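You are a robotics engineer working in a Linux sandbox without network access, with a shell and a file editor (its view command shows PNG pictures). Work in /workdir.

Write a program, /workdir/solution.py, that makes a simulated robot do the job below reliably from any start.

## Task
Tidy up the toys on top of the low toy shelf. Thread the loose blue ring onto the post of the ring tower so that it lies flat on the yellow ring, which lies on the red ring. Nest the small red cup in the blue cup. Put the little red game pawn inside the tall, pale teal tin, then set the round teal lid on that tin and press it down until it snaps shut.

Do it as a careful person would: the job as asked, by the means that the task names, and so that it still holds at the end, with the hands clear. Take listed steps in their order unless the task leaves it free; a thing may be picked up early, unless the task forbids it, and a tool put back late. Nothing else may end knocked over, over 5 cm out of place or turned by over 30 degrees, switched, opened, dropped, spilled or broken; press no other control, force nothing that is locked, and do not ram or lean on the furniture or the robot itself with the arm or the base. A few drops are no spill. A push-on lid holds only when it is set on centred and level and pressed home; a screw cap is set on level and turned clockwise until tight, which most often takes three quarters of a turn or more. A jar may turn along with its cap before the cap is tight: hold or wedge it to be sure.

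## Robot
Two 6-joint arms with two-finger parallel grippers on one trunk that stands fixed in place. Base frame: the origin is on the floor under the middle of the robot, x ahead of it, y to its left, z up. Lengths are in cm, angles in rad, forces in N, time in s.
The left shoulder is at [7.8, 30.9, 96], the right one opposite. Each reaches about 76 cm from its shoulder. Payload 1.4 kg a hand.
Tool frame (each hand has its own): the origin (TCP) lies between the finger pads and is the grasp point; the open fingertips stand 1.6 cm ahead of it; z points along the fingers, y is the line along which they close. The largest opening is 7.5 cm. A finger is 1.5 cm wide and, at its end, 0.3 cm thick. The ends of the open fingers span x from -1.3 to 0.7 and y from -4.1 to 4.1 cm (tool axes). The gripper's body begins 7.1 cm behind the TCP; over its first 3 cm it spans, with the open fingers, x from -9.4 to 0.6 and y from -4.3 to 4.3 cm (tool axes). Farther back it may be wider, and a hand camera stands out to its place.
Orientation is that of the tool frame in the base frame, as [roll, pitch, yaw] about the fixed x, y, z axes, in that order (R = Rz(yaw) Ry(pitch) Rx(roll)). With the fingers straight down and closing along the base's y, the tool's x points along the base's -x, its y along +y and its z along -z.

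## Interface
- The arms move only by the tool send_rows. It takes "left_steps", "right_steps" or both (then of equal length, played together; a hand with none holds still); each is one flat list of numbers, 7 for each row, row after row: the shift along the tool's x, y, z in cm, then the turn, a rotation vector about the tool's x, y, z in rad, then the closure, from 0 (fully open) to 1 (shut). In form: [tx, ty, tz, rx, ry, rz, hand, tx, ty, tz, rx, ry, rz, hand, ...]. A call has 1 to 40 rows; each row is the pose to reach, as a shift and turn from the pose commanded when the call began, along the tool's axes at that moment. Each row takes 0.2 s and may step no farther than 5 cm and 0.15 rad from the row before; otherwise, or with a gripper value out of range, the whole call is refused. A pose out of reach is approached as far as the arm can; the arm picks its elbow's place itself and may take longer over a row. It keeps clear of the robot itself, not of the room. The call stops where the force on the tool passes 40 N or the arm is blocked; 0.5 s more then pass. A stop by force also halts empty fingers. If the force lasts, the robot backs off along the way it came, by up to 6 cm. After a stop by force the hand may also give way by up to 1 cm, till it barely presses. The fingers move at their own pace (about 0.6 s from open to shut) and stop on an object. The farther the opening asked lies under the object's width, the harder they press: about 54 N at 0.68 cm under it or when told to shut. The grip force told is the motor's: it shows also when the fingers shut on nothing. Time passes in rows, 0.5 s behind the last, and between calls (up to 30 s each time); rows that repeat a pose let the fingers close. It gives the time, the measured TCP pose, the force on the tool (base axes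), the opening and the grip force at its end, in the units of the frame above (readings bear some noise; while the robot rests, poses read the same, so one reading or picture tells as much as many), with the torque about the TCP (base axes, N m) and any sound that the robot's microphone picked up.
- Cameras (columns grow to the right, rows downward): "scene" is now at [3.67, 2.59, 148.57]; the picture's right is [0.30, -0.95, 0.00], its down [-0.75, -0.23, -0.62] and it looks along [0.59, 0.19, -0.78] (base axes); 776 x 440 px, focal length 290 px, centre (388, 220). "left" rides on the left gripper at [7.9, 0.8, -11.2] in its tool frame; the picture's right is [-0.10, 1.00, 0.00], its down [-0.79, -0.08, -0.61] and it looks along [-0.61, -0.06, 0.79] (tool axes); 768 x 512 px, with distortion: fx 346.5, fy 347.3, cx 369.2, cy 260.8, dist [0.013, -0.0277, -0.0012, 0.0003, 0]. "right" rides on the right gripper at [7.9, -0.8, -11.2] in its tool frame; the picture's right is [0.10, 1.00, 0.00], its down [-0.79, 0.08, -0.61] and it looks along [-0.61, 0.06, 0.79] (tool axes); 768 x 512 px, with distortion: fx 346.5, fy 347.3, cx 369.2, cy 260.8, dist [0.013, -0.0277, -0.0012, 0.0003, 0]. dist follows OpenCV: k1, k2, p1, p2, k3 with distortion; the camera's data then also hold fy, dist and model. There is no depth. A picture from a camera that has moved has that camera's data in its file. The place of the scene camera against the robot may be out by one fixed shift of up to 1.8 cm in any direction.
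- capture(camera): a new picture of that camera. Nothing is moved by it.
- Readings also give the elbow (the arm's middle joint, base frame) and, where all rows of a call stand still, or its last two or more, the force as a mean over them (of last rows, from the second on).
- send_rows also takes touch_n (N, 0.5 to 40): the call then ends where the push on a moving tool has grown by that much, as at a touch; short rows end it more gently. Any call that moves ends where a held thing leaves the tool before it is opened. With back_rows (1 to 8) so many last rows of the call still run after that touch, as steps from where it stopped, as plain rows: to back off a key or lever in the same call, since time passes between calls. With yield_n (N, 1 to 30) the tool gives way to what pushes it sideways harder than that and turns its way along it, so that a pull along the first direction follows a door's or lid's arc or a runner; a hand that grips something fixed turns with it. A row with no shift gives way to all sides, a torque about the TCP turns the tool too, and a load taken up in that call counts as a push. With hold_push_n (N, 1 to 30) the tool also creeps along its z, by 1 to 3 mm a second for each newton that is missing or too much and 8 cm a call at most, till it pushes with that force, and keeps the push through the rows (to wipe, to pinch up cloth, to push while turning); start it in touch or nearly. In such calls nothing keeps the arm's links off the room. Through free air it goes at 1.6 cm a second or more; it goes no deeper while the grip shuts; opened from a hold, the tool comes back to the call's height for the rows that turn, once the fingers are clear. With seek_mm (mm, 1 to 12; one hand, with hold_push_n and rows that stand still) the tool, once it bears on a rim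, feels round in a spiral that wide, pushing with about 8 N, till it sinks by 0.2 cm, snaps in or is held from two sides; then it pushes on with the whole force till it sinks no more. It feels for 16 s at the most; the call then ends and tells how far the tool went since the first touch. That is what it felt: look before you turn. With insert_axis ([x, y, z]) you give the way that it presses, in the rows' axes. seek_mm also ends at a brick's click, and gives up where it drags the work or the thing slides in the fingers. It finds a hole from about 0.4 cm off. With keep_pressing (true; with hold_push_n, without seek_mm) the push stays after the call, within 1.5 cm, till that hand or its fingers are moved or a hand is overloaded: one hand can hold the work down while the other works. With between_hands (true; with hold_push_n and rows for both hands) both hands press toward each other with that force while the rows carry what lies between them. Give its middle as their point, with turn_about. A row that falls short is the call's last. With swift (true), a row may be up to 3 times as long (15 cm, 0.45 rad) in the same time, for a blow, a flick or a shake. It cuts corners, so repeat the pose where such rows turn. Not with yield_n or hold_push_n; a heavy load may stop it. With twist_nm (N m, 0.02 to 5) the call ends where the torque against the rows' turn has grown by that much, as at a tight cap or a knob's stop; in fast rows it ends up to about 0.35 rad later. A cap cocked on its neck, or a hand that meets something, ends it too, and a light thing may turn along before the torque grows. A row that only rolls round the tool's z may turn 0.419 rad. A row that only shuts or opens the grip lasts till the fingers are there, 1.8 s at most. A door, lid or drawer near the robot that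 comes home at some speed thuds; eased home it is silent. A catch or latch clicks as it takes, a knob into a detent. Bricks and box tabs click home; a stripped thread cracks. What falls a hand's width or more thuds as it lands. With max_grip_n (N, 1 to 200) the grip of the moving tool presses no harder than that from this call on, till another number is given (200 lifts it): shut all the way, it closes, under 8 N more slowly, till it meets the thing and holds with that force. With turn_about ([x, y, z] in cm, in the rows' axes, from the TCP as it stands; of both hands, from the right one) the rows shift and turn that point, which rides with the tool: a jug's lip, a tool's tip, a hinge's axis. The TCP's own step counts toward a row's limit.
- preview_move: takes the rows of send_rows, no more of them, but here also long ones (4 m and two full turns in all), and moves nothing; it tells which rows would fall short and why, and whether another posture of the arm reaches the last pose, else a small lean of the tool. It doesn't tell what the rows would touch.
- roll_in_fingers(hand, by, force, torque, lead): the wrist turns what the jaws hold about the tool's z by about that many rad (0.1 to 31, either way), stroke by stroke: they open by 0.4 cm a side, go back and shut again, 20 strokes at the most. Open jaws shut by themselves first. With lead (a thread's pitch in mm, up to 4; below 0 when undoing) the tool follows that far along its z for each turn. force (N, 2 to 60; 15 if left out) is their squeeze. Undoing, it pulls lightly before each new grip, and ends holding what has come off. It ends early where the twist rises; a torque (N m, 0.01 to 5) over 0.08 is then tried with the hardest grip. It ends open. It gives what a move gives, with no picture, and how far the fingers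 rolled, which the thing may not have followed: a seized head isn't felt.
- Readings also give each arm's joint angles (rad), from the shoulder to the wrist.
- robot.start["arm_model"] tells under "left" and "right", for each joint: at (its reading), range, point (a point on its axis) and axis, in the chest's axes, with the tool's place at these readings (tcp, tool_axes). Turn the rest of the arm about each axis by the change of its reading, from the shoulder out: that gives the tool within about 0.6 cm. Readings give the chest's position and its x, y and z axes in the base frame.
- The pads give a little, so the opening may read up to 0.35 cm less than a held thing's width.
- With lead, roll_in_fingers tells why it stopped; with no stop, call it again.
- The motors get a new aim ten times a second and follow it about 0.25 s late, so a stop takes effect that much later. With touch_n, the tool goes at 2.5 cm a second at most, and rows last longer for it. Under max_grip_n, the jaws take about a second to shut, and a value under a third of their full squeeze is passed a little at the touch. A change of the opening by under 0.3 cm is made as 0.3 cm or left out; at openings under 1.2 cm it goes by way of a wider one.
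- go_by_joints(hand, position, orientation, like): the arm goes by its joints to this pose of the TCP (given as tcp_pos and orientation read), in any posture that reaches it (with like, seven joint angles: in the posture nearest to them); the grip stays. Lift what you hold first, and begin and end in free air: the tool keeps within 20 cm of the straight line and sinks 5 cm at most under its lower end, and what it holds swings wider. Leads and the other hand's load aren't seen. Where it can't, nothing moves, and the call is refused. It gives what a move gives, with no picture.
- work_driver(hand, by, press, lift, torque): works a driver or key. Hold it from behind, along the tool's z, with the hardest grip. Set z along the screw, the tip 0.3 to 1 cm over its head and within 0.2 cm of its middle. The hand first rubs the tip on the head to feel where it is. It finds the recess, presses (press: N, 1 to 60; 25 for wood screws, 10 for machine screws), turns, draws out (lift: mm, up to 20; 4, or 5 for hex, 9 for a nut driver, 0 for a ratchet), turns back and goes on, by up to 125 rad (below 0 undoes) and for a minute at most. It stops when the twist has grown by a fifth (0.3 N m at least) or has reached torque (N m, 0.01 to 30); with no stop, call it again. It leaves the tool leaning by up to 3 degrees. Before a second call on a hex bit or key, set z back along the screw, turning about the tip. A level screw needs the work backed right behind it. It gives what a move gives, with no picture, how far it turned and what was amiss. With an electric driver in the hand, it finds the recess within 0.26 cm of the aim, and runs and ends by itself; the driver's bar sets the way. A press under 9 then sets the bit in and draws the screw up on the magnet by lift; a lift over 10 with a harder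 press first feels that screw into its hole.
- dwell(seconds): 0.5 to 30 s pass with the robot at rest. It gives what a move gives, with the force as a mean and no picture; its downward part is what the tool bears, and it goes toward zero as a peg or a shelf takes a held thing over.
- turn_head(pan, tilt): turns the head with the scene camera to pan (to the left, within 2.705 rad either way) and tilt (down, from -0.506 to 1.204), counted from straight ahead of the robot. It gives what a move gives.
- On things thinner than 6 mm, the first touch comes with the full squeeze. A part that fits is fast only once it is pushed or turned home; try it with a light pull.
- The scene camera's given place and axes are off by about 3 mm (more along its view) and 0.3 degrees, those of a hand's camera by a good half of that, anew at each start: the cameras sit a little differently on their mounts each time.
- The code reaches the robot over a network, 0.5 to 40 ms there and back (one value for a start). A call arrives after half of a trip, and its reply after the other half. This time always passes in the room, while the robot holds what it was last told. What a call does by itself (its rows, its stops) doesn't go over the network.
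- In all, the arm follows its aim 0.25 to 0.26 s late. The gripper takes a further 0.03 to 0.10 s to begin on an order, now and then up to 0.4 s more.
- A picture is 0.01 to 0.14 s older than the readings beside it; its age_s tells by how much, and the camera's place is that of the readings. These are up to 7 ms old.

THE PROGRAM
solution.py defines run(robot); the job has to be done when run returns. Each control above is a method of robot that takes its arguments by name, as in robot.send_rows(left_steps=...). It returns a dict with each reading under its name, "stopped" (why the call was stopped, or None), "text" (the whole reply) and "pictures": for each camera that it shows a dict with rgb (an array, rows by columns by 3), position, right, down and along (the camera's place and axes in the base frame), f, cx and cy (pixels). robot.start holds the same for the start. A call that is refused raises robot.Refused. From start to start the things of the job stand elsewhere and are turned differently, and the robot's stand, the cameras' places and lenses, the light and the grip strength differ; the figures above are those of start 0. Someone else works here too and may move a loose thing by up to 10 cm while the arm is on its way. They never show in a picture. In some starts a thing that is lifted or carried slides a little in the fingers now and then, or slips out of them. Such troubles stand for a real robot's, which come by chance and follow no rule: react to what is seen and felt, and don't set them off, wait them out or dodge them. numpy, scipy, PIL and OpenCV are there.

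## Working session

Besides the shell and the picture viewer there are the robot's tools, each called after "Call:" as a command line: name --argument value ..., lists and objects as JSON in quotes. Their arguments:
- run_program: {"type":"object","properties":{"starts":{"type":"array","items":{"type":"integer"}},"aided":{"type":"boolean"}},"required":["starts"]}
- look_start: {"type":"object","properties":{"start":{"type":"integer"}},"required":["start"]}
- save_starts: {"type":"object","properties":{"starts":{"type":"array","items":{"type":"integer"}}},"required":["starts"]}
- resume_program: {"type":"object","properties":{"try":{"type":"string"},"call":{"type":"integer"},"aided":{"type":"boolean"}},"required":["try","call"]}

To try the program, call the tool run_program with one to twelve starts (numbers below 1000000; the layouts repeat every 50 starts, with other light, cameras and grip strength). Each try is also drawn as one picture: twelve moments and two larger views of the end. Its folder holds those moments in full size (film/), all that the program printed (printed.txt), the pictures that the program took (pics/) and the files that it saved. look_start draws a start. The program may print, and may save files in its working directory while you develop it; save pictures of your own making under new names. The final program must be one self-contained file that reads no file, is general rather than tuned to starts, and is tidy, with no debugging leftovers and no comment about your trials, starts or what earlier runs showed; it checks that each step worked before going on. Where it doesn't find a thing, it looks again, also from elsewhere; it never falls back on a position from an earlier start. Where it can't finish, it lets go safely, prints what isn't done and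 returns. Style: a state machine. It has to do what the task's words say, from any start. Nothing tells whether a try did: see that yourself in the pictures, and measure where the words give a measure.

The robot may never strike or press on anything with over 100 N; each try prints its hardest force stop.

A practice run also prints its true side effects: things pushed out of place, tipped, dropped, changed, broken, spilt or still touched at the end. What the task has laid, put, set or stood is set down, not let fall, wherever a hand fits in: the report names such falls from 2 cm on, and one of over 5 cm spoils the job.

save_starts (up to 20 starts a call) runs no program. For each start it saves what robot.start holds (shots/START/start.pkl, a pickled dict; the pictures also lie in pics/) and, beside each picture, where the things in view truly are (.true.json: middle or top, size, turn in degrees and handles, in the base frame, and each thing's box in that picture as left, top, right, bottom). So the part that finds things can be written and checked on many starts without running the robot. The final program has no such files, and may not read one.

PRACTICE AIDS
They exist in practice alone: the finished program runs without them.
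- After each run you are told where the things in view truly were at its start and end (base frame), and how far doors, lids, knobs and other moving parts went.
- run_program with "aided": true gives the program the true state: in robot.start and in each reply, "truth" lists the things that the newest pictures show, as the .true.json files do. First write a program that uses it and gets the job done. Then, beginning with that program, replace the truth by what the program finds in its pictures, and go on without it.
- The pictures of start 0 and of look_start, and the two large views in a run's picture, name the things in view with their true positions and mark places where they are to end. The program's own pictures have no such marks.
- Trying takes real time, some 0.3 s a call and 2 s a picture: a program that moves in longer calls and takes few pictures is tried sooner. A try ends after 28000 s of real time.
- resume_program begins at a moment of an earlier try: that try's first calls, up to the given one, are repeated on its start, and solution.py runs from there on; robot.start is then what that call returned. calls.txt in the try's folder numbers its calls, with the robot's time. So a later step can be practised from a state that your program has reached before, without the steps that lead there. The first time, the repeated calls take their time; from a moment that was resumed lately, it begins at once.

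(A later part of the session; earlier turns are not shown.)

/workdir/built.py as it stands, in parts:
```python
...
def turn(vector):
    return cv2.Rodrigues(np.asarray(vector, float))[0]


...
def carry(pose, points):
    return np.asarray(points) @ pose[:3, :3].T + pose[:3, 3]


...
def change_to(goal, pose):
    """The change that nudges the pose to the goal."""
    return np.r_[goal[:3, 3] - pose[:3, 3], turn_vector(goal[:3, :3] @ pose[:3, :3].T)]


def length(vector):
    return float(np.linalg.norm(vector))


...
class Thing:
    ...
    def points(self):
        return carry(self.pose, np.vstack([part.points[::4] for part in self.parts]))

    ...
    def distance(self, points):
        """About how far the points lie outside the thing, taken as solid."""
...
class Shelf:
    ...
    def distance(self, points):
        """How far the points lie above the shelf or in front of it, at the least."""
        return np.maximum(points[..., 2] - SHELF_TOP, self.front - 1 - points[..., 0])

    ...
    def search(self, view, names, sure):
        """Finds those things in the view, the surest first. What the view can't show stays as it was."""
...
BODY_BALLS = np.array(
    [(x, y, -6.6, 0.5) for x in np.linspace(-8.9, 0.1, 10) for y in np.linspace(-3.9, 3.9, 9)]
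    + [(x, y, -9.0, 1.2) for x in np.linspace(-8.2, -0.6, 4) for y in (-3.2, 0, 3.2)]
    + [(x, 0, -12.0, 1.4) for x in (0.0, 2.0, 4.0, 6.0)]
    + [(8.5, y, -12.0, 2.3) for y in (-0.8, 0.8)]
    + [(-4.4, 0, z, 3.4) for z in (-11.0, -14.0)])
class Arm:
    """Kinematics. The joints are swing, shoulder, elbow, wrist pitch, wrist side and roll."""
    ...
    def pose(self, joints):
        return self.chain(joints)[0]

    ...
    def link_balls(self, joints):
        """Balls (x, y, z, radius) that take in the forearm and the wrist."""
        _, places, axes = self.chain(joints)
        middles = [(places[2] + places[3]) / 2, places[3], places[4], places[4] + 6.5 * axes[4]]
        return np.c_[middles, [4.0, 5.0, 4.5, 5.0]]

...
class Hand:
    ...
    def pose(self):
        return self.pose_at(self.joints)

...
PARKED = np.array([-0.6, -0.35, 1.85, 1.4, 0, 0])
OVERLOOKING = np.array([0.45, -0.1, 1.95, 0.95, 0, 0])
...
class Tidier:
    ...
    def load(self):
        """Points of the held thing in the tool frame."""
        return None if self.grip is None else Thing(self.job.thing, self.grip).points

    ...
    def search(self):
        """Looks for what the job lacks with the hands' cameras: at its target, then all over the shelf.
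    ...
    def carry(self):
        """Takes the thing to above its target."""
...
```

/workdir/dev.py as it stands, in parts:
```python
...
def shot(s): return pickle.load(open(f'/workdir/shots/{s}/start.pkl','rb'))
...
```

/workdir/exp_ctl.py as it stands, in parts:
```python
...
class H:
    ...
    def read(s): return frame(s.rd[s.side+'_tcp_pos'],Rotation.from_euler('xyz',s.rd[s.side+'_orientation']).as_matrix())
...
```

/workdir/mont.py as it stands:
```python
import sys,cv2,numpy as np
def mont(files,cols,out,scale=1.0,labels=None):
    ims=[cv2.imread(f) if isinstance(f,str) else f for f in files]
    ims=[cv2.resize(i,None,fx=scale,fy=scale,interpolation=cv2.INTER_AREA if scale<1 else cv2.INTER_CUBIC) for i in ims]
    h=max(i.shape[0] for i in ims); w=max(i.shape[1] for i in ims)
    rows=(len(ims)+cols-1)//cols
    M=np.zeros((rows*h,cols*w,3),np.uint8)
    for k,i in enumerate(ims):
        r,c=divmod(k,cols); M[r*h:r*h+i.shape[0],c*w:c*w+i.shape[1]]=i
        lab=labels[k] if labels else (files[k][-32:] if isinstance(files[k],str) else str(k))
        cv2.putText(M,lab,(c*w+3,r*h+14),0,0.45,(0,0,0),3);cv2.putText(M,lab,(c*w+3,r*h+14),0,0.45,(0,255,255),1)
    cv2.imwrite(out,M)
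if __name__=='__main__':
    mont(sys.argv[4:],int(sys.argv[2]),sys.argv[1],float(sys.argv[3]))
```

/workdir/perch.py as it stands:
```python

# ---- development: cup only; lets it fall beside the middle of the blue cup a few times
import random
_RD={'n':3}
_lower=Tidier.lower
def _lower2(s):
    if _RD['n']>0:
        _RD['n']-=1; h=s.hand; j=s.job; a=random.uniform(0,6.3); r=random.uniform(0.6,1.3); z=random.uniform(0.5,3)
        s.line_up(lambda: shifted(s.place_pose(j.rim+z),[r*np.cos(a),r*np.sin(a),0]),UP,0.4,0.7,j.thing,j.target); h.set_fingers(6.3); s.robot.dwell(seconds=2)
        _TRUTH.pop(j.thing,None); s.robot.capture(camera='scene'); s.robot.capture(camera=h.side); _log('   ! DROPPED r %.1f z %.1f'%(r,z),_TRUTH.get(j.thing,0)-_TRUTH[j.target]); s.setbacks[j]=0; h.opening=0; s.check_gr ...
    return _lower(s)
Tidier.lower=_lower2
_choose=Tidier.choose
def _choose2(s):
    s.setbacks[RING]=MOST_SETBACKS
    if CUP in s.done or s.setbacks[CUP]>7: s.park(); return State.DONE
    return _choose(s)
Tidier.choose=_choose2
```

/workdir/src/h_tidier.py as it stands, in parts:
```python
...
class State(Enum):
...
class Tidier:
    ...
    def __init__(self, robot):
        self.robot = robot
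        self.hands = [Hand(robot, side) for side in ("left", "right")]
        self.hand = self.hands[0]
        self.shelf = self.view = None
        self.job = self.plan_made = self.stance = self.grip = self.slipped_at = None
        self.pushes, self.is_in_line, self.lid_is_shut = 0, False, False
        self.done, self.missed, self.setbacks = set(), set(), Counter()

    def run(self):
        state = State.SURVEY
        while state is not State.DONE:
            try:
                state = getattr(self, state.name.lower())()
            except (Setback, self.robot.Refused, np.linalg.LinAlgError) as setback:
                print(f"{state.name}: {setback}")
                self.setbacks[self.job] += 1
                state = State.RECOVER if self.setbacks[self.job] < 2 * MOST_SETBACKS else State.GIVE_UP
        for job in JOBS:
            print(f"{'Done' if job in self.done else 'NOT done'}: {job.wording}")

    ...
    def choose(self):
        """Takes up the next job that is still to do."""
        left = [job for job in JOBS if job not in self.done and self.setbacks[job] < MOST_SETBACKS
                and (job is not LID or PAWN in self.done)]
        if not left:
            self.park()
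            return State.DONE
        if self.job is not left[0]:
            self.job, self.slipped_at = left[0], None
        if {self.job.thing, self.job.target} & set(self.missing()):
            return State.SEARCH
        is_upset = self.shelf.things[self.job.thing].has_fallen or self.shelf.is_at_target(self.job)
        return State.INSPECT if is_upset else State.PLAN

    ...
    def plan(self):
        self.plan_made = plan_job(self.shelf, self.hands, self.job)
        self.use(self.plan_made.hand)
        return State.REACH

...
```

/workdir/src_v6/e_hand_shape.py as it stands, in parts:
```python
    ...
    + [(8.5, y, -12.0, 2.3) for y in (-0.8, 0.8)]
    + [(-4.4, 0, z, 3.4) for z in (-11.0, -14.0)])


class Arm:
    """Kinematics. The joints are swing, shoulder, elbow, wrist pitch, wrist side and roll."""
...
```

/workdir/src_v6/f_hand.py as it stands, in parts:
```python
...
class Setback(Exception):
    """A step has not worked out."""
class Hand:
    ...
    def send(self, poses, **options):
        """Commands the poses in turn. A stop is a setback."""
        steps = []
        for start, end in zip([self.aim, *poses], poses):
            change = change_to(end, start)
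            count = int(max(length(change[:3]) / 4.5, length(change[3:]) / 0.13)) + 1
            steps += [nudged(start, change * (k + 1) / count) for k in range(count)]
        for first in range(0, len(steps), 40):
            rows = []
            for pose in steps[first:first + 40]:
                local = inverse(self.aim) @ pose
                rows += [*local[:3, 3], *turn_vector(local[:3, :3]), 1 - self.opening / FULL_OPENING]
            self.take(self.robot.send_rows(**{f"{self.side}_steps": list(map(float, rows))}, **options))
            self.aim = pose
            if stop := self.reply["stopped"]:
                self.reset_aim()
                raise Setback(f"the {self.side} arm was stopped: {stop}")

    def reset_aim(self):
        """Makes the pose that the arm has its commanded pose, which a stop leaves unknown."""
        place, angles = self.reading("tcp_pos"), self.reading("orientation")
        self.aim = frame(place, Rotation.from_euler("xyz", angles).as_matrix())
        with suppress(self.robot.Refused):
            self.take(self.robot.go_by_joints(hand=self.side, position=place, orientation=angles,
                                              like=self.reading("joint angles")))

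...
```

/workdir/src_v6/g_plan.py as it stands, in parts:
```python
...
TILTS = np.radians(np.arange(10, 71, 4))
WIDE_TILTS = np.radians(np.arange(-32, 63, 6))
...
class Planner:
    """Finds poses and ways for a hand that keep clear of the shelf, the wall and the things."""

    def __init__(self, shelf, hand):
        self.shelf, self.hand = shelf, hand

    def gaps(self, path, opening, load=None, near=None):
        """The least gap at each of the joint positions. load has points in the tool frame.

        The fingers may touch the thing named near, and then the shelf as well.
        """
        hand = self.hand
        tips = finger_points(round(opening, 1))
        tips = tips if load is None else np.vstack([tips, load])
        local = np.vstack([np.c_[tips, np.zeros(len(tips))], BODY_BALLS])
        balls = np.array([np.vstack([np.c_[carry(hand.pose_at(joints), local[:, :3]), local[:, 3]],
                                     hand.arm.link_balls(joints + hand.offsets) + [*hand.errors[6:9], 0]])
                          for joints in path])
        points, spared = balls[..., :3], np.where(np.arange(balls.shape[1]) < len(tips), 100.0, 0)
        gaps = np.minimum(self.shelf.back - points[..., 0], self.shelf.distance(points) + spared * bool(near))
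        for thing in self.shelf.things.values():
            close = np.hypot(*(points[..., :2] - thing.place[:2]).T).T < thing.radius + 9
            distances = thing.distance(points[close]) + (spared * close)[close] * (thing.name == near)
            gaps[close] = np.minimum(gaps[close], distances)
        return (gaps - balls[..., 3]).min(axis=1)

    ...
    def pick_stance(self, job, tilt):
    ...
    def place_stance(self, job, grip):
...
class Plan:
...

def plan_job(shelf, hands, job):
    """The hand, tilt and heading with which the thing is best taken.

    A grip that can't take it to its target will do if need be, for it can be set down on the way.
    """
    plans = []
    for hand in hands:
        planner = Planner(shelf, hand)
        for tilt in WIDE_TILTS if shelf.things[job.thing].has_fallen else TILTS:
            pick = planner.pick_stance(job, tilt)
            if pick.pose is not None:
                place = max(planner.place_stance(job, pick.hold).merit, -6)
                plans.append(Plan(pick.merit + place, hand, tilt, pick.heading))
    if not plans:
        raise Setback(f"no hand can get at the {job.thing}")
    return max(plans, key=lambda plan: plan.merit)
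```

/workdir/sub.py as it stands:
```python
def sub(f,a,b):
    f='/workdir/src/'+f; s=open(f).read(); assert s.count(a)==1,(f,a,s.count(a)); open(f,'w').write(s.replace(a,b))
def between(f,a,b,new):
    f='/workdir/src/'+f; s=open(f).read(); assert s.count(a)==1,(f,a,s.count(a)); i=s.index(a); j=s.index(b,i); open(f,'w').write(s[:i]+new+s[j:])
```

Call:
run_program --starts '[30]' --aided true

```text
start 30: the program ran to its end; ended at 22 s after 194 calls; force stops 0; side effects: none; picture: runs/039_start30/film.png
truly, at the start (base frame, cm): tower ring middle [36.6, 12.9, 70.9], turned -100.0 degrees; tower ring middle [46.2, 27.0, 74.3], turned -180.0 degrees; stacking cup middle [54.7, 7.8, 72.0], turned -31.0 degrees; stacking cup top [36.1, 1.1, 70.5], turned 24.0 degrees; game pawn middle [39.8, -14.6, 72.1], turned -155.0 degrees; tea caddy middle [53.3, -4.0, 76.4], turned 113.0 degrees; stacking cup middle [36.1, 1.1, 72.1], turned 24.0 degrees; tower ring middle [46.2, 27.0, 72.5], turned -180.0 degrees; ring tower middle [46.2, 27.0, 76.0], turned -180.0 degrees; tea caddy lid middle [49.2, -17.0, 71.7], turned -180.0 degrees
truly, at the end (base frame, cm): tower ring middle [36.6, 12.9, 70.9], turned -100.0 degrees; tower ring middle [46.2, 27.0, 74.3], turned -180.0 degrees; stacking cup middle [54.7, 7.8, 72.0], turned -31.0 degrees; stacking cup top [36.1, 1.1, 70.5], turned 24.0 degrees; game pawn middle [39.8, -14.6, 72.1], turned -155.0 degrees; tea caddy middle [53.3, -4.0, 76.4], turned 113.0 degrees; leafy plant middle [45.3, 59.8, 85.2], turned 180.0 degrees; tower ring middle [46.2, 27.0, 72.5], turned -180.0 degrees; ring tower middle [46.2, 27.0, 76.0], turned -180.0 degrees
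('left', 25, 0.2, -0.7, 74) left hand would fall short: row 27, 28, 29, 30, 31, 32 (row 27: the arm would meet the robot's body; short by 0.9 cm and 0.0 rad; no clear posture reaches the last pose from here; it does with the tool turned by [-0.035, 0.524, -0.07] rad about the base axes)
('left', 25, 0.2, -0.7, 88) every row is in reach
('left', 25, 0.2, 0, 74) left hand would fall short: row 24, 25, 26, 27, 28, 29, 30, 31, 32 (row 24: the arm would meet the robot's body; short by 0.9 cm and 0.0 rad; no clear posture reaches the last pose from here; it does with the tool turned by [0.0, 0.524, 0.0] rad about the base axes)
('left', 25, 0.2, 0, 88) left hand would fall short: row 29, 30, 31, 32 (row 29: the arm would meet the robot's body; short by 0.5 cm and 0.0 rad; no clear posture reaches the last pose from here; it does with the tool turned by [0.0, 0.262, 0.0] rad about the base axes)
('left', 25, 0.2, 0.5, 74) left hand would fall short: row 25, 26, 27, 28, 29, 30, 31, 32 (row 25: the arm would meet the robot's body; short by 1.1 cm and 0.0 rad; no clear posture reaches the last pose from here; it does with the tool turned by [-0.244, 0.454, 0.0] rad about the base axes)
('left', 25, 0.2, 0.5, 88) every row is in reach
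```

```bash
cd /workdir; cat > an_body.py <<'EOF'
from dev import *
import re
out=pickle.load(open('runs/039_start30/body.pkl','rb')); st=shot(30) if glob.glob('shots/30') else shot(0)
arms={s:Arm(st,s) for s in ('left','right')}
for o in out[:2]: arms[o[1]].base=o[2]; print(o)
print(Counter(o[0] for o in out))
cases=[]
for o in out[2:]:
    if o[0]=='refused': continue
    side,y,tilt,head,z,npre,poses,J,txt=o; m=re.search(r'\(row (\d+): ([^;]*);',txt)
    if not m: cases.append((side,y,tilt,head,z,poses[-1],J[-1],None,None,'ok')); continue
    k=int(m.group(1))-1-npre
    if k<1: print('early',o[:5],k,m.group(2)); continue
    cases.append((side,y,tilt,head,z,poses[k-1],J[k-1],poses[k],J[k],m.group(2)))
print(Counter(c[-1] for c in cases))
pickle.dump((cases,{s:a.base for s,a in arms.items()}),open('body_cases.pkl','wb'))
for c in cases:
    if c[0]=='left' and 'body' in c[-1] and c[1] in (25,5):
        a=arms['left']; B=np.vstack([np.c_[carry(c[7],BODY_BALLS[:,:3]),BODY_BALLS[:,3]],a.link_balls(c[8])]); f=B[:,0]-B[:,3]; nb=len(BODY_BALLS); i=np.argmin(f[:nb])
        print(c[1:5],'x',c[7][0,3],'tool',B[i],'%.1f'%f[i],'links',f[nb:].round(1),B[nb+1:,1:3].round(0).ravel())
EOF
python an_body.py
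```

```text
('arm', 'left', array([ 5.99, 30.01, 96.  ]))
('arm', 'right', array([  5.99, -29.99,  96.  ]))
Counter({'left': 92, 'right': 92, 'arm': 2})
Counter({"the arm would meet the robot's body": 120, 'ok': 48, 'joint 3 at its end (1 is at the shoulder)': 6, 'joint 3, 4 at its end (1 is at the shoulder)': 4, 'joint 4 at its end (1 is at the shoulder)': 4, 'joint 6 at its end (1 is at the shoulder)': 2})
(25, 0.2, -0.7, 74) x 25.0 tool [16.29 31.29 84.07  2.3 ] 14.0 links [15.5 19.5 21.3 26.9] [25. 98. 24. 91. 23. 92.]
(25, 0.2, 0, 74) x 28.0 tool [17.29 24.2  84.07  2.3 ] 15.0 links [18.  22.6 24.5 30.2] [25. 98. 25. 91. 24. 92.]
(25, 0.2, 0, 88) x 23.0 tool [12.29 24.2  98.07  2.3 ] 10.0 links [ 7.2 17.6 19.5 25.2] [ 25. 112.  25. 105.  23. 106.]
(25, 0.2, 0.5, 74) x 27.0 tool [17.21 20.57 84.07  2.3 ] 14.9 links [17.3 21.8 23.4 29.2] [26. 98. 25. 91. 24. 92.]
(25, 0.6, -0.7, 74) x 27.0 tool [15.94 33.27 79.1   2.3 ] 13.6 links [12.9 14.  18.1 23.3] [29. 97. 29. 90. 28. 93.]
(25, 0.6, -0.7, 88) x 20.0 tool [ 8.94 33.27 93.1   2.3 ] 6.6 links [-4.6  6.9 11.1 16.2] [ 29. 111.  29. 104.  28. 107.]
(25, 0.6, 0, 74) x 31.0 tool [17.21 24.2  79.1   2.3 ] 14.9 links [14.7 16.3 20.7 25.5] [26. 96. 25. 90. 24. 94.]
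(25, 0.6, 0, 88) x 26.0 tool [12.21 24.2  93.1   2.3 ] 9.9 links [ 1.1 11.5 15.7 20.4] [ 26. 110.  25. 104.  23. 108.]
(25, 0.6, 0.5, 74) x 30.0 tool [17.51 19.09 79.1   2.3 ] 15.2 links [14.8 17.2 20.4 25.5] [23. 97. 22. 90. 20. 93.]
(25, 0.9, -0.7, 88) x 21.0 tool [ 9.25 33.85 88.8   2.3 ] 7.0 links [-7.5  3.8  8.6 13.2] [ 31. 108.  32. 102.  33. 106.]
(25, 0.9, 0, 88) x 25.0 tool [10.32 24.2  88.8   2.3 ] 8.0 links [-4.9  5.  10.2 13.5] [ 28. 107.  25. 102.  23. 107.]
(25, 0.9, 0.5, 74) x 27.0 tool [13.73 18.66 74.8   2.3 ] 11.4 links [12.  10.6 13.5 17.5] [22. 94. 20. 88. 16. 91.]
(25, 0.9, 0.5, 88) x 21.0 tool [ 7.73 18.66 88.8   2.3 ] 5.4 links [ 1.7  6.8  7.5 10.3] [ 20. 109.  20. 102.  15. 102.]
(25, 1.15, -0.7, 88) x 28.0 tool [16.45 33.68 85.14  2.3 ] 14.2 links [-2.2  7.3 13.3 16.7] [ 32. 104.  34.  99.  35. 104.]
(25, 1.15, 0.5, 74) x 33.0 tool [19.96 18.79 71.14  2.3 ] 17.7 links [15.9 12.2 16.8 20.1] [22. 90. 19. 85. 16. 89.]
(25, 1.15, 0.5, 88) x 30.0 tool [16.96 18.79 85.14  2.3 ] 14.7 links [ 4.  10.1 13.8 17.1] [ 21. 105.  19.  99.  15. 103.]
(5, 0.2, -0.7, 74) x 25.0 tool [16.29 11.29 84.07  2.3 ] 14.0 links [16.2 19.9 21.3 24.7] [ 5. 98.  4. 91. -1. 92.]
(5, 0.2, 0, 74) x 28.0 tool [17.29  4.2  84.07  2.3 ] 15.0 links [18.9 23.3 24.5 28.4] [ 6. 99.  5. 91.  0. 92.]
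(5, 0.2, 0.5, 74) x 27.0 tool [17.21  0.57 84.07  2.3 ] 14.9 links [18.3 22.7 23.4 27.2] [ 6. 99.  5. 91.  1. 91.]
(5, 0.6, -0.7, 74) x 27.0 tool [15.94 13.27 79.1   2.3 ] 13.6 links [13.2 15.1 18.1 20.9] [12. 96.  9. 90.  4. 94.]
(5, 0.6, 0, 74) x 31.0 tool [17.21  4.2  79.1   2.3 ] 14.9 links [15.5 18.5 20.7 23.9] [ 7. 97.  5. 90.  0. 93.]
(5, 0.6, 0.5, 74) x 30.0 tool [17.51 -0.91 79.1   2.3 ] 15.2 links [16.3 19.7 20.4 23.6] [ 3. 98.  2. 90. -3. 91.]
(5, 0.9, -0.7, 74) x 25.0 tool [13.25 13.85 74.8   2.3 ] 11.0 links [10.5  9.2 12.6 14.3] [16. 93. 12. 88.  8. 93.]
(5, 0.9, 0, 74) x 28.0 tool [13.32  4.2  74.8   2.3 ] 11.0 links [10.5 11.2 13.2 15.1] [ 8. 94.  5. 88. -0. 91.]
(5, 0.9, 0.5, 74) x 27.0 tool [13.73 -1.34 74.8   2.3 ] 11.4 links [11.8 13.4 13.5 15.4] [-1. 95.  0. 88. -6. 87.]
(5, 1.15, -0.7, 74) x 35.0 tool [23.45 13.68 71.14  2.3 ] 21.2 links [17.3 14.7 20.3 21.8] [18. 88. 14. 85. 12. 91.]
(5, 1.15, -0.7, 88) x 28.0 tool [16.45 13.68 85.14  2.3 ] 14.2 links [ 5.5  8.8 13.3 14.4] [ 19. 102.  14.  99.  11. 105.]
(5, 1.15, 0, 74) x 35.0 tool [20.57  4.2  71.14  2.3 ] 18.3 links [13.8 13.6 17.1 18.8] [10. 90.  5. 85.  1. 90.]
(5, 1.15, 0, 88) x 31.0 tool [16.57  4.2  85.14  2.3 ] 14.3 links [ 7.8 10.5 13.1 14.6] [ 10. 104.   5.  99.   1. 103.]
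(5, 1.15, 0.5, 74) x 31.0 tool [17.96 -1.21 71.14  2.3 ] 15.7 links [13.2 14.9 14.8 16.7] [-3. 92. -1. 85. -7. 83.]
(5, 1.15, 0.5, 88) x 30.0 tool [16.96 -1.21 85.14  2.3 ] 14.7 links [11.1 14.  13.8 15.5] [ -3. 106.  -1.  99.  -7.  97.]
```

```bash
cd /workdir; cat > an_body2.py <<'EOF'
from dev import *
cases,bases=pickle.load(open('body_cases.pkl','rb')); st=shot(0)
arms={s:Arm(st,s) for s in ('left','right')}
for s in arms: arms[s].base=bases[s]
def balls(a,j): return np.vstack([np.c_[carry(a.pose(j),BODY_BALLS[:,:3]),BODY_BALLS[:,3]],a.link_balls(j)[1:]])
def gap(B,zs,xs,w):
    return (np.maximum(B[:,0]-np.interp(B[:,2],zs,xs),np.abs(B[:,1])-w)-B[:,3]).min()
runs=[]
for f in sorted(glob.glob('runs/0[23][2349]*/calls.pkl')):
    C=pickle.load(open(f,'rb'))
    runs.append((f[5:-10],[(c[2]['t'],balls(arms[c[3][0]],c[3][3])) for c in C if c[0]=='send_rows' and c[2]['t']>12]))
for zs,xs,w in (((88,96),(15.5,11),36),((88,96),(15,10),36),((86,100),(15.5,10),34),((90,94),(15.5,11),30)):
    hit=[(gap(balls(arms[c[0]],c[8]),zs,xs,w),c[:5]) for c in cases if 'body' in c[-1]]
    ok=[gap(balls(arms[c[0]],c[6]),zs,xs,w) for c in cases if c[-1]=='ok']
    print(zs,xs,w,'first hit gaps',np.percentile([h[0] for h in hit],[0,10,25,50,75,90,100]),'ok',np.percentile(ok,[0,25,50,100]))
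    print('   ',[(round(g,1),c) for g,c in sorted(hit)[::-1][:6]])
    print('   real',gap(balls(arms['left'],np.array([-1.054,0.042,2.482,-0.227,2.225-np.pi/2,-0.553])),zs,xs,w),'parked',gap(balls(arms['right'],PARKED),zs,xs,w),'over',gap(balls(arms['right'],OVERLOOKING),zs,xs,w))
    m=sorted((min((gap(B,zs,xs,w),t) for t,B in L),r) for r,L in runs); print('   runs',[(round(g[0],1),g[1],r) for g,r in m[:8]],np.median([g[0] for g,r in m]))
EOF
python an_body2.py
```

```text
(88, 96) (15.5, 11) 36 first hit gaps [-9.62 -4.59 -3.79 -1.23 -0.59 -0.51 -0.29] ok [-12.03  -9.1   -7.42  -2.01]
    [(np.float64(-0.3), ('right', 25, 0.6, 0.5, 74)), (np.float64(-0.3), ('right', 5, 0.6, 0.5, 74)), (np.float64(-0.3), ('left', 15, 0.6, 0.5, 74)), (np.float64(-0.3), ('right', 15, 0.6, 0.5, 74)), (np.float64(-0.3), ('right', -5, 0.6, 0.5, 74)), (np.float64(-0.3), ('left', 25, 0.6, 0.5, 74))]
   real -1.239455958808171 parked -1.728112510483645 over 7.145788594236358
   runs [(np.float64(-4.1), 145.7, '034_start86'), (np.float64(-3.2), 130.6, '032_start63'), (np.float64(-3.1), 121.5, '029_start74'), (np.float64(-3.1), 138.1, '034_start114'), (np.float64(-3.1), 138.8, '032_start64'), (np.float64(-3.0), 133.4, '032_start51'), (np.float64(-2.9), 129.6, '029_start68'), (np.float64(-2.8), 129.7, '023_start15')] -2.0059509865773295
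(88, 96) (15, 10) 36 first hit gaps [-9.07 -4.06 -2.91 -0.73 -0.09 -0.01  0.21] ok [-11.48  -8.55  -6.6   -1.01]
    [(np.float64(0.2), ('right', 25, 0.6, 0.5, 74)), (np.float64(0.2), ('right', 5, 0.6, 0.5, 74)), (np.float64(0.2), ('left', 15, 0.6, 0.5, 74)), (np.float64(0.2), ('right', 15, 0.6, 0.5, 74)), (np.float64(0.2), ('right', -5, 0.6, 0.5, 74)), (np.float64(0.2), ('left', 25, 0.6, 0.5, 74))]
   real -0.739455958808171 parked -0.728112510483645 over 8.145788594236357
   runs [(np.float64(-3.1), 145.7, '034_start86'), (np.float64(-2.2), 130.6, '032_start63'), (np.float64(-2.1), 121.5, '029_start74'), (np.float64(-2.1), 138.1, '034_start114'), (np.float64(-2.1), 138.8, '032_start64'), (np.float64(-2.0), 133.4, '032_start51'), (np.float64(-1.9), 129.6, '029_start68'), (np.float64(-1.8), 129.7, '023_start15')] -1.0059509865773295
(86, 100) (15.5, 10) 34 first hit gaps [-8.97 -4.55 -2.87 -1.23 -0.59 -0.29  0.28] ok [-11.38  -8.8   -7.5   -1.77]
    [(np.float64(0.3), ('left', -5, 1.15, -0.7, 74)), (np.float64(0.3), ('right', -5, 1.15, -0.7, 74)), (np.float64(0.1), ('left', 15, 1.15, 0, 74)), (np.float64(0.1), ('right', 15, 1.15, 0, 74)), (np.float64(-0.1), ('left', 5, 1.15, -0.7, 74)), (np.float64(-0.1), ('right', 5, 1.15, -0.7, 74))]
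   real -0.6030391245593263 parked -0.728112510483645 over 8.145788594236357
   runs [(np.float64(-3.1), 145.7, '034_start86'), (np.float64(-2.2), 130.6, '032_start63'), (np.float64(-2.1), 121.5, '029_start74'), (np.float64(-2.1), 138.1, '034_start114'), (np.float64(-2.1), 138.8, '032_start64'), (np.float64(-2.0), 133.4, '032_start51'), (np.float64(-1.9), 129.6, '029_start68'), (np.float64(-1.8), 129.7, '023_start15')] -1.0059509865773295
(90, 94) (15.5, 11) 30 first hit gaps [-10.07  -4.48  -3.31  -1.23  -0.59  -0.51   0.97] ok [-12.48  -9.55  -6.79  -1.01]
    [(np.float64(1.0), ('right', 25, 0.6, -0.7, 74)), (np.float64(1.0), ('left', 25, 0.6, -0.7, 74)), (np.float64(-0.3), ('right', 25, 0.6, 0.5, 74)), (np.float64(-0.3), ('right', 5, 0.6, 0.5, 74)), (np.float64(-0.3), ('left', 15, 0.6, 0.5, 74)), (np.float64(-0.3), ('right', 15, 0.6, 0.5, 74))]
   real -1.239455958808171 parked 1.1575403593545106 over 7.145788594236358
   runs [(np.float64(-4.1), 145.7, '034_start86'), (np.float64(-3.2), 130.6, '032_start63'), (np.float64(-3.1), 121.5, '029_start74'), (np.float64(-3.1), 138.1, '034_start114'), (np.float64(-3.1), 138.8, '032_start64'), (np.float64(-3.0), 133.4, '032_start51'), (np.float64(-2.9), 129.6, '029_start68'), (np.float64(-2.8), 129.7, '023_start15')] -0.7941675837397018
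```

```bash
cd /workdir; cat > an_body3.py <<'EOF'
exec(open('an_body2.py').read().split('for zs,xs,w in')[0])
def gap(B,xa,za,xb,w):
    return (np.minimum(np.maximum(B[:,0]-xa,B[:,2]-za),np.maximum(B[:,0]-xb,np.abs(B[:,1])-w))-B[:,3]).min()
for P in ((15.5,89,11,20),(15.5,89,-99,0),(15.5,86,11,24),(16,88,11,22)):
    hit=[(round(gap(balls(arms[c[0]],c[8]),*P),1),c[:5],c[7][0,3]) for c in cases if 'body' in c[-1]]
    ok=[gap(balls(arms[c[0]],c[6]),*P) for c in cases if c[-1]=='ok']
    print(P,'first hit gaps',np.percentile([h[0] for h in hit],[0,10,25,50,75,90,100]),'ok',np.percentile(ok,[0,25,50,100]))
    print('   ',[(float(g),c[1:],float(x)) for g,c,x in sorted(hit)[::-1] if g>0 and c[0]=='left'])
    print('   real',gap(balls(arms['left'],np.array([-1.054,0.042,2.482,-0.227,2.225-np.pi/2,-0.553])),*P),'parked',gap(balls(arms['right'],PARKED),*P),'over',gap(balls(arms['right'],OVERLOOKING),*P))
    m=sorted((min((gap(B,*P),t) for t,B in L),r) for r,L in runs); print('   runs',[(float(round(g[0],1)),g[1],r) for g,r in m[:8]],np.median([g[0] for g,r in m]))
EOF
python an_body3.py
```

```text
(15.5, 89, 11, 20) first hit gaps [-4.8  -4.14 -2.35 -1.25 -0.6  -0.3   1.9 ] ok [-7.98 -6.7  -5.32  3.47]
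    [(1.9, (25, 0.2, 0, 88), 23.0), (1.8, (25, 0.6, -0.7, 88), 20.0), (1.3, (25, 0.6, 0, 88), 26.0)]
   real -1.239455958808171 parked 11.15754035935451 over 7.145788594236358
   runs [(-0.6, 145.7, '034_start86'), (1.1, 278.1, '024_start1'), (1.2, 121.5, '029_start74'), (1.3, 130.6, '032_start63'), (1.3, 41.3, '029_start58'), (1.4, 138.1, '034_start114'), (1.4, 138.8, '032_start64'), (1.5, 133.4, '032_start51')] 4.1848108487937195
(15.5, 89, -99, 0) first hit gaps [-4.5  -4.1  -2.05 -1.2  -0.6  -0.3   5.6 ] ok [-2.5  -2.5   1.8   4.95]
    [(5.6, (25, 0.2, 0, 88), 23.0), (1.8, (25, 0.6, 0, 88), 26.0), (1.8, (25, 0.6, -0.7, 88), 20.0), (1.8, (15, 0.6, -0.7, 88), 21.0)]
   real -1.239455958808171 parked 21.016521437847885 over 13.854304640568543
   runs [(1.1, 278.1, '024_start1'), (1.3, 41.3, '029_start58'), (1.9, 116.8, '032_start65'), (2.0, 117.8, '023_start15'), (2.5, 114.8, '033_start80'), (3.2, 293.9, '033_start73'), (4.8, 44.8, '029_start71'), (5.3, 145.5, '029_start76')] 10.094680772166999
(15.5, 86, 11, 24) first hit gaps [-5.6  -4.14 -1.92 -0.95 -0.6  -0.39  0.5 ] ok [-7.98 -6.7  -5.69  3.47]
    [(0.5, (25, 0.9, -0.7, 88), 21.0), (0.2, (25, 0.6, -0.7, 88), 20.0)]
   real -0.7582181712376466 parked 7.157540359354511 over 7.145788594236358
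   runs [(-2.6, 145.7, '034_start86'), (-2.1, 121.5, '029_start74'), (-2.0, 130.6, '032_start63'), (-2.0, 133.4, '032_start51'), (-2.0, 242.7, '024_start1'), (-2.0, 138.1, '034_start114'), (-1.9, 138.8, '032_start64'), (-1.9, 129.6, '029_start68')] 0.22405504336002213
(16, 88, 11, 22) first hit gaps [-5.6  -4.64 -2.4  -1.5  -1.1  -0.8   2.2 ] ok [-7.98 -6.7  -5.4   3.47]
    [(2.2, (25, 0.6, -0.7, 88), 20.0)]
   real -1.739455958808171 parked 9.15754035935451 over 7.145788594236358
   runs [(-1.2, 145.7, '034_start86'), (-0.1, 121.5, '029_start74'), (-0.0, 130.6, '032_start63'), (0.0, 133.4, '032_start51'), (0.0, 242.7, '024_start1'), (0.0, 138.1, '034_start114'), (0.1, 138.8, '032_start64'), (0.1, 129.6, '029_start68')] 2.1878699904476173
```

```bash
cd /workdir; python - <<'EOF'
from sub import *
sub('f_hand.py','''        """Commands the poses in turn. A stop is a setback."""''','''        """Commands the poses in turn. A stop is a setback, and so is falling well short."""''')
sub('f_hand.py','''            if stop := self.reply["stopped"]:
                self.reset_aim()
                raise Setback(f"the {self.side} arm was stopped: {stop}")
''','''            if (stop := self.reply["stopped"]) or "out of reach" in self.reply["text"]:
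                self.reset_aim()
                if stop or length(change_to(poses[-1], self.aim)[:3]) > 3.5:
                    raise Setback(f"the {self.side} arm was stopped: {stop or 'out of reach'}")
                return
''')
sub('f_hand.py','''which a stop leaves unknown."""''','''which a call that ends early leaves unknown."""''')
sub('e_hand_shape.py','''    + [(-4.4, 0, z, 3.4) for z in (-11.0, -14.0)])
''','''    + [(-4.4, 0, z, 3.4) for z in (-11.0, -14.0)])
# How far ahead and how high the part of the trunk reaches that is in the hands' way.
TRUNK_FRONT, TRUNK_TOP = 15.5, 89.0
''')
sub('g_plan.py','''keep clear of the shelf, the wall and the things."""''','''keep clear of the trunk, the wall, the shelf and the things."""''')
sub('g_plan.py','''        gaps = np.minimum(self.shelf.back - points[..., 0], self.shelf.distance(points) + spared * bool(near))
''','''        gaps = np.min([np.maximum(points[..., 0] - TRUNK_FRONT, points[..., 2] - TRUNK_TOP),
                       self.shelf.back - points[..., 0],
                       self.shelf.distance(points) + spared * bool(near)], axis=0)
''')
between('g_plan.py','def plan_job(','    if not plans:','''def plan_job(shelf, hands, job, failed):
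    """The hand, tilt and heading with which the thing is best taken, shunning plans that have failed.

    A grip that can't take it to its target will do if need be, for it can be set down on the way.
    """
    plans = []
    for hand in hands:
        planner = Planner(shelf, hand)
        for tilt in WIDE_TILTS if shelf.things[job.thing].has_fallen else TILTS:
            pick = planner.pick_stance(job, tilt)
            if pick.pose is not None:
                place = max(planner.place_stance(job, pick.hold).merit, -6)
                failures = sum(plan.hand is hand and abs(plan.tilt - tilt) < 0.2 for plan in failed)
                plans.append(Plan(pick.merit + place - 0.7 * failures, hand, tilt, pick.heading))
''')
sub('h_tidier.py','''plan_job(self.shelf, self.hands, self.job)''','''plan_job(self.shelf, self.hands, self.job, self.failed_plans)''')
sub('h_tidier.py','''            self.job, self.slipped_at = left[0], None
''','''            self.job, self.slipped_at, self.failed_plans = left[0], None, []
''')
sub('h_tidier.py','''        self.done, self.missed, self.setbacks = set(), set(), Counter()
''','''        self.done, self.missed, self.setbacks, self.failed_plans = set(), set(), Counter(), []
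''')
sub('h_tidier.py','''                self.setbacks[self.job] += 1
                state = State.RECOVER''','''                self.setbacks[self.job] += 1
                if state is State.REACH:
                    self.failed_plans.append(self.plan_made)
                state = State.RECOVER''')
EOF
awk '$1>83 && $1<160' runs/038_start19/log.txt | grep -v "swing" | cut -c1-170 | head -64
```

```text
  83.4   look 11 left d [ 0.01 -0.13 -0.08] [-0.  -0.3  0. ] tin:107/140 tower:177/191 ring:51/52 pawn:38/40 lid:19/20 blue cup:33/40 red cup:35/42
  83.4        rel [-0.15 -1.    3.11] lean [ 6.4 28. ] T30 L grip [ 0.37 -0.83 17.95] true [ 0.1  0.1  1.7 38. ]
  83.4 INSPECT -> State.PLAN
  83.4 PLAN -> State.REACH
  83.4   plan red cup left tilt -8 head 77 merit 2.1
  85.5     fingers (7.5,) 7.51 0.0
  92.8   look 12 left d [0.15 0.08 0.06] [-0.   0.   0.1] tin:49/55 tower:47/51 ring:62/64 blue cup:36/39 red cup:57/68
  92.8        rel [-0.58 -0.9   3.78] lean [17.  25.1] T32 L grip [ 0.84  0.32 14.75] true [ 0.1  0.1  1.7 38. ]
  95.4   look 13 left d [ 0.01  0.02 -0.02] [0. 0. 0.] tin:22/24 tower:33/34 ring:58/61 blue cup:40/45 red cup:69/77
  95.4        rel [-0.68 -0.97  3.9 ] lean [19.6 26.7] T35 L grip [ 1.11  0.76 10.92] true [ 0.1  0.1  1.7 38. ]
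 101.0     slide miss [-2.22  0.68 -0.33] [-0.7 -2.3  0.4] F [0.3, 0.5, 2.0] w 7.51
 101.0   look 14 left d [ 0.16  0.   -0.07] [-0.  -0.1  0. ] tin:8/9 ring:78/83 blue cup:50/55 red cup:73/83
 101.0        rel [-0.72 -0.98  3.88] lean [20.2 26.5] T36 L grip [ 1.31 -1.95  6.46] true [ 0.1  0.1  1.7 38. ]
 103.2     slide miss [-1.66  0.07 -1.19] [-1.7 -5.6  0. ] F [5.1, -0.4, -2.0] w 7.51
 105.4     slide miss [-2.2   0.49 -0.54] [-0.9 -3.   0.1] F [0.2, -0.3, 1.1] w 7.51
 105.4   look 15 left d [-0.01 -0.04 -0.05] [0.1 0.1 0. ] tin:8/9 ring:79/83 blue cup:50/54 red cup:73/81
 105.4        rel [-0.75 -1.    3.89] lean [20.7 26.4] T36 L grip [ 0.97 -2.06  6.16] true [ 0.1  0.1  1.7 38. ]
 108.0     slide miss [-1.41  0.18 -0.46] [-2.  -6.5  0.1] F [1.9, -1.3, -0.9] w 7.51
 109.9     slide miss [-2.58  0.38 -0.81] [-0.8 -2.4 -0.2] F [0.5, 0.9, -0.1] w 7.51
 109.9   look 16 left d [ 0.02  0.01 -0.06] [ 0. -0.  0.] tin:6/7 ring:87/91 blue cup:50/55 red cup:72/81
 109.9        rel [-0.77 -0.99  3.91] lean [20.8 25.9] T35 L grip [ 0.89 -2.33  5.77] true [ 0.1  0.1  1.7 38. ]
 112.3     slide miss [-1.72  0.07 -0.61] [-1.8 -6.1 -0.1] F [0.0, -0.2, -0.6] w 7.51
 114.2     slide miss [-2.47  0.35 -1.11] [-0.9 -3.  -0.2] F [1.3, -0.8, -0.7] w 7.51
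 114.2   look 17 left d [ 0.04  0.03 -0.  ] [ 0. -0.  0.] tin:5/7 ring:80/84 blue cup:51/55 red cup:73/81
 114.2        rel [-0.77 -0.98  3.85] lean [21.3 25.7] T36 L grip [ 0.94 -2.11  5.68] true [ 0.1  0.1  1.7 38. ]
 116.7     slide miss [-1.7   0.17 -1.02] [-2.  -6.6  0. ] F [-0.5, 0.6, -0.2] w 7.51
 118.6     slide miss [-2.31  0.51 -0.78] [-1.  -3.6 -0.1] F [0.3, 0.0, -0.3] w 7.51
 118.6   look 18 left d [-0.   -0.04  0.03] [0.1 0.  0. ] tin:7/9 ring:80/84 blue cup:52/56 red cup:74/81
 118.6        rel [-0.76 -0.97  3.79] lean [21.  25.4] T35 L grip [ 0.89 -2.08  6.02] true [ 0.1  0.1  1.7 37. ]
 118.6 REACH -> the hand does not come into line with the red cup
 121.7     slide miss [-0.24 -0.32  0.26] [-0.2 -0.3 -0.2] F [1.0, -0.1, -1.3] w 7.51
 121.7 RECOVER -> State.SURVEY
 133.5   head plant[59.5, 60.2] tin[68.9, -3.5] tower[62.9, 26.6] ring[50.1, 17.7] pawn[45.3, -13.5] lid[65.8, -17.3] blue cup[52.0, 8.0] red cup[51.2, 7.3]T36L3.6
 133.5 SURVEY -> State.CHOOSE
 133.5 CHOOSE -> State.INSPECT
 138.8   look 19 left d [-0.22 -0.01  0.12] [-0.1  0.  -0.1] tin:58/68 tower:72/81 ring:85/86 lid:69/75 blue cup:39/41 red cup:49/54
 138.8        rel [-0.86 -0.86  3.63] lean [17.6 25.7] T33 L grip [ 1.2  -0.91 17.28] true [ 0.   0.1  1.7 37. ]
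 138.8 INSPECT -> State.PLAN
 138.8 PLAN -> State.REACH
 138.8   plan red cup left tilt 4 head 31 merit 1.9
 140.2     fingers (7.5,) 7.51 0.2
 142.5   look 20 left d [-0.03  0.01 -0.03] [-0.   0.1 -0.1] tin:156/186 tower:33/36 ring:88/90 lid:77/82 blue cup:40/44 red cup:63/68
 142.5        rel [-0.87 -0.87  3.88] lean [18.4 26.2] T34 L grip [ 2.27  0.52 14.75] true [ 0.   0.1  1.7 37. ]
 143.9   look 21 left d [0.05 0.09 0.01] [ 0.  -0.   0.1] tin:161/194 tower:23/26 ring:100/102 lid:56/60 blue cup:46/51 red cup:73/78
 143.9        rel [-0.86 -0.87  3.83] lean [18.1 26. ] T34 L grip [ 2.53  0.76 10.82] true [ 0.   0.1  1.7 37. ]
 146.2     slide miss [ 0.06  0.04 -0.04] [ 0.1 -0.2 -0.2] F [-1.2, 0.0, 2.2] w 7.51
 146.2   look 22 left d [ 0.01 -0.01 -0.05] [ 0.   0.1 -0. ] tin:113/144 tower:6/7 ring:97/99 lid:37/44 blue cup:54/59 red cup:80/87
 146.2        rel [-0.8  -0.85  3.66] lean [17.6 26. ] T33 L grip [2.12 0.29 6.87] true [ 0.   0.1  1.7 37. ]
 148.0     slide miss [0.   0.06 0.01] [ 0.2 -0.2 -0. ] F [-1.4, -0.1, 1.9] w 7.51
 148.0   look 23 left d [ 0.01  0.02 -0.04] [0.  0.1 0. ] tin:77/113 ring:90/92 lid:18/22 blue cup:60/66 red cup:88/95
 148.0        rel [-0.82 -0.83  3.75] lean [21.5 27.3] T37 L grip [ 2.03 -0.09  3.92] true [ 0.   0.1  1.7 37. ]
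 149.8     slide miss [-0.28  0.03 -0.17] [-0.1  0.3 -0.1] F [-0.6, 1.2, -2.5] w 7.51
 151.5     slide miss [-0.17 -0.02 -0.06] [-0.1  0.3 -0.2] F [-4.1, 2.3, 0.9] w 7.51
 151.5   look 24 left d [ 0.02 -0.    0.11] [ 0.  -0.1 -0.1] tin:75/107 ring:95/97 lid:14/17 blue cup:58/65 red cup:89/95
 151.5        rel [-0.81 -0.84  3.75] lean [21.6 27.3] T37 L grip [ 2.14 -0.07  3.9 ] true [ 0.   0.1  1.7 37. ]
 151.5 REACH -> State.GRASP
 154.2     fingers (0, 15) 5.08 12.9
 156.3     slide miss [-0.04  0.12 -0.32] [0.2 0.6 0.1] F [0.3, -0.4, -2.0] w 5.08
 156.3   look 25 left d [-0.04 -0.08 -0.06] [ 0.   0.  -0.1] tin:127/156 ring:108/110 lid:40/44 blue cup:54/57
 156.3        rel [-0.75 -0.83  7.83] lean [22.1 27.2] T38  grip [2.19 0.06 3.63] true [ 0.2  0.2  5.8 37. ]
 156.3 GRASP -> State.CARRY
 159.2    ! send_rows stopped in row 8 (left hand): the held thing left the tool; the commanded pose is now the measured one {'heard': 'thud'}
 159.9 CARRY -> the left arm was stopped: stopped in row 8 (left hand): the held thing left the tool; the commanded pose is now the measured one
 159.9   stance merit 3.8 head -26 height 1.9
```

```bash
cd /workdir && ./mk.sh hooks.py perch.py && wc -l solution.py && cat mk.sh && ls
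```

```text
1876 solution.py
1876 solution.py
#!/bin/bash
cd /workdir; cat src/*.py > built.py; cat built.py "$@" > solution.py; python -m py_compile solution.py && wc -l solution.py
__pycache__
an10.py
an11.py
an12.py
an13.py
an3.py
an4.py
an5.py
an6.py
an7.py
an7.txt
an8.py
an9.py
an_body.py
an_body2.py
an_body3.py
body_cases.pkl
built.py
cal1.py
cal2.py
cal3.py
cal4.py
cal5.py
calls.py
carve.py
dev.py
drop.py
e1.py
e10.py
e11.py
e11h.py
e12.py
e2.py
e3.py
e4.py
e5.py
e6.py
e7.py
e8.py
e9.py
err007.pkl
exp_body.py
exp_ctl.py
fallin.py
hooks.py
kin.py
lib0.py
lowtilt.py
mk.sh
mont.py
ov.py
perch.py
pics
ringdrop.py
runs
shots
slides.py
solution.py
src
src_v1
src_v2
src_v3
src_v4
src_v5
src_v6
start0
sub.py
summ.py
t9.py
t_draw.py
t_find.py
t_held.py
t_held2.py
t_lid.py
t_mount.py
t_n2.py
t_n3.py
t_nest.py
t_perch.py
t_perch2.py
t_plan.py
t_prop.py
t_seat.py
t_seat2.py
t_seat3.py
t_seat4.py
t_zoom.py
tab.py
tmp.pkl
v
vox.pkl
zoom.py
```

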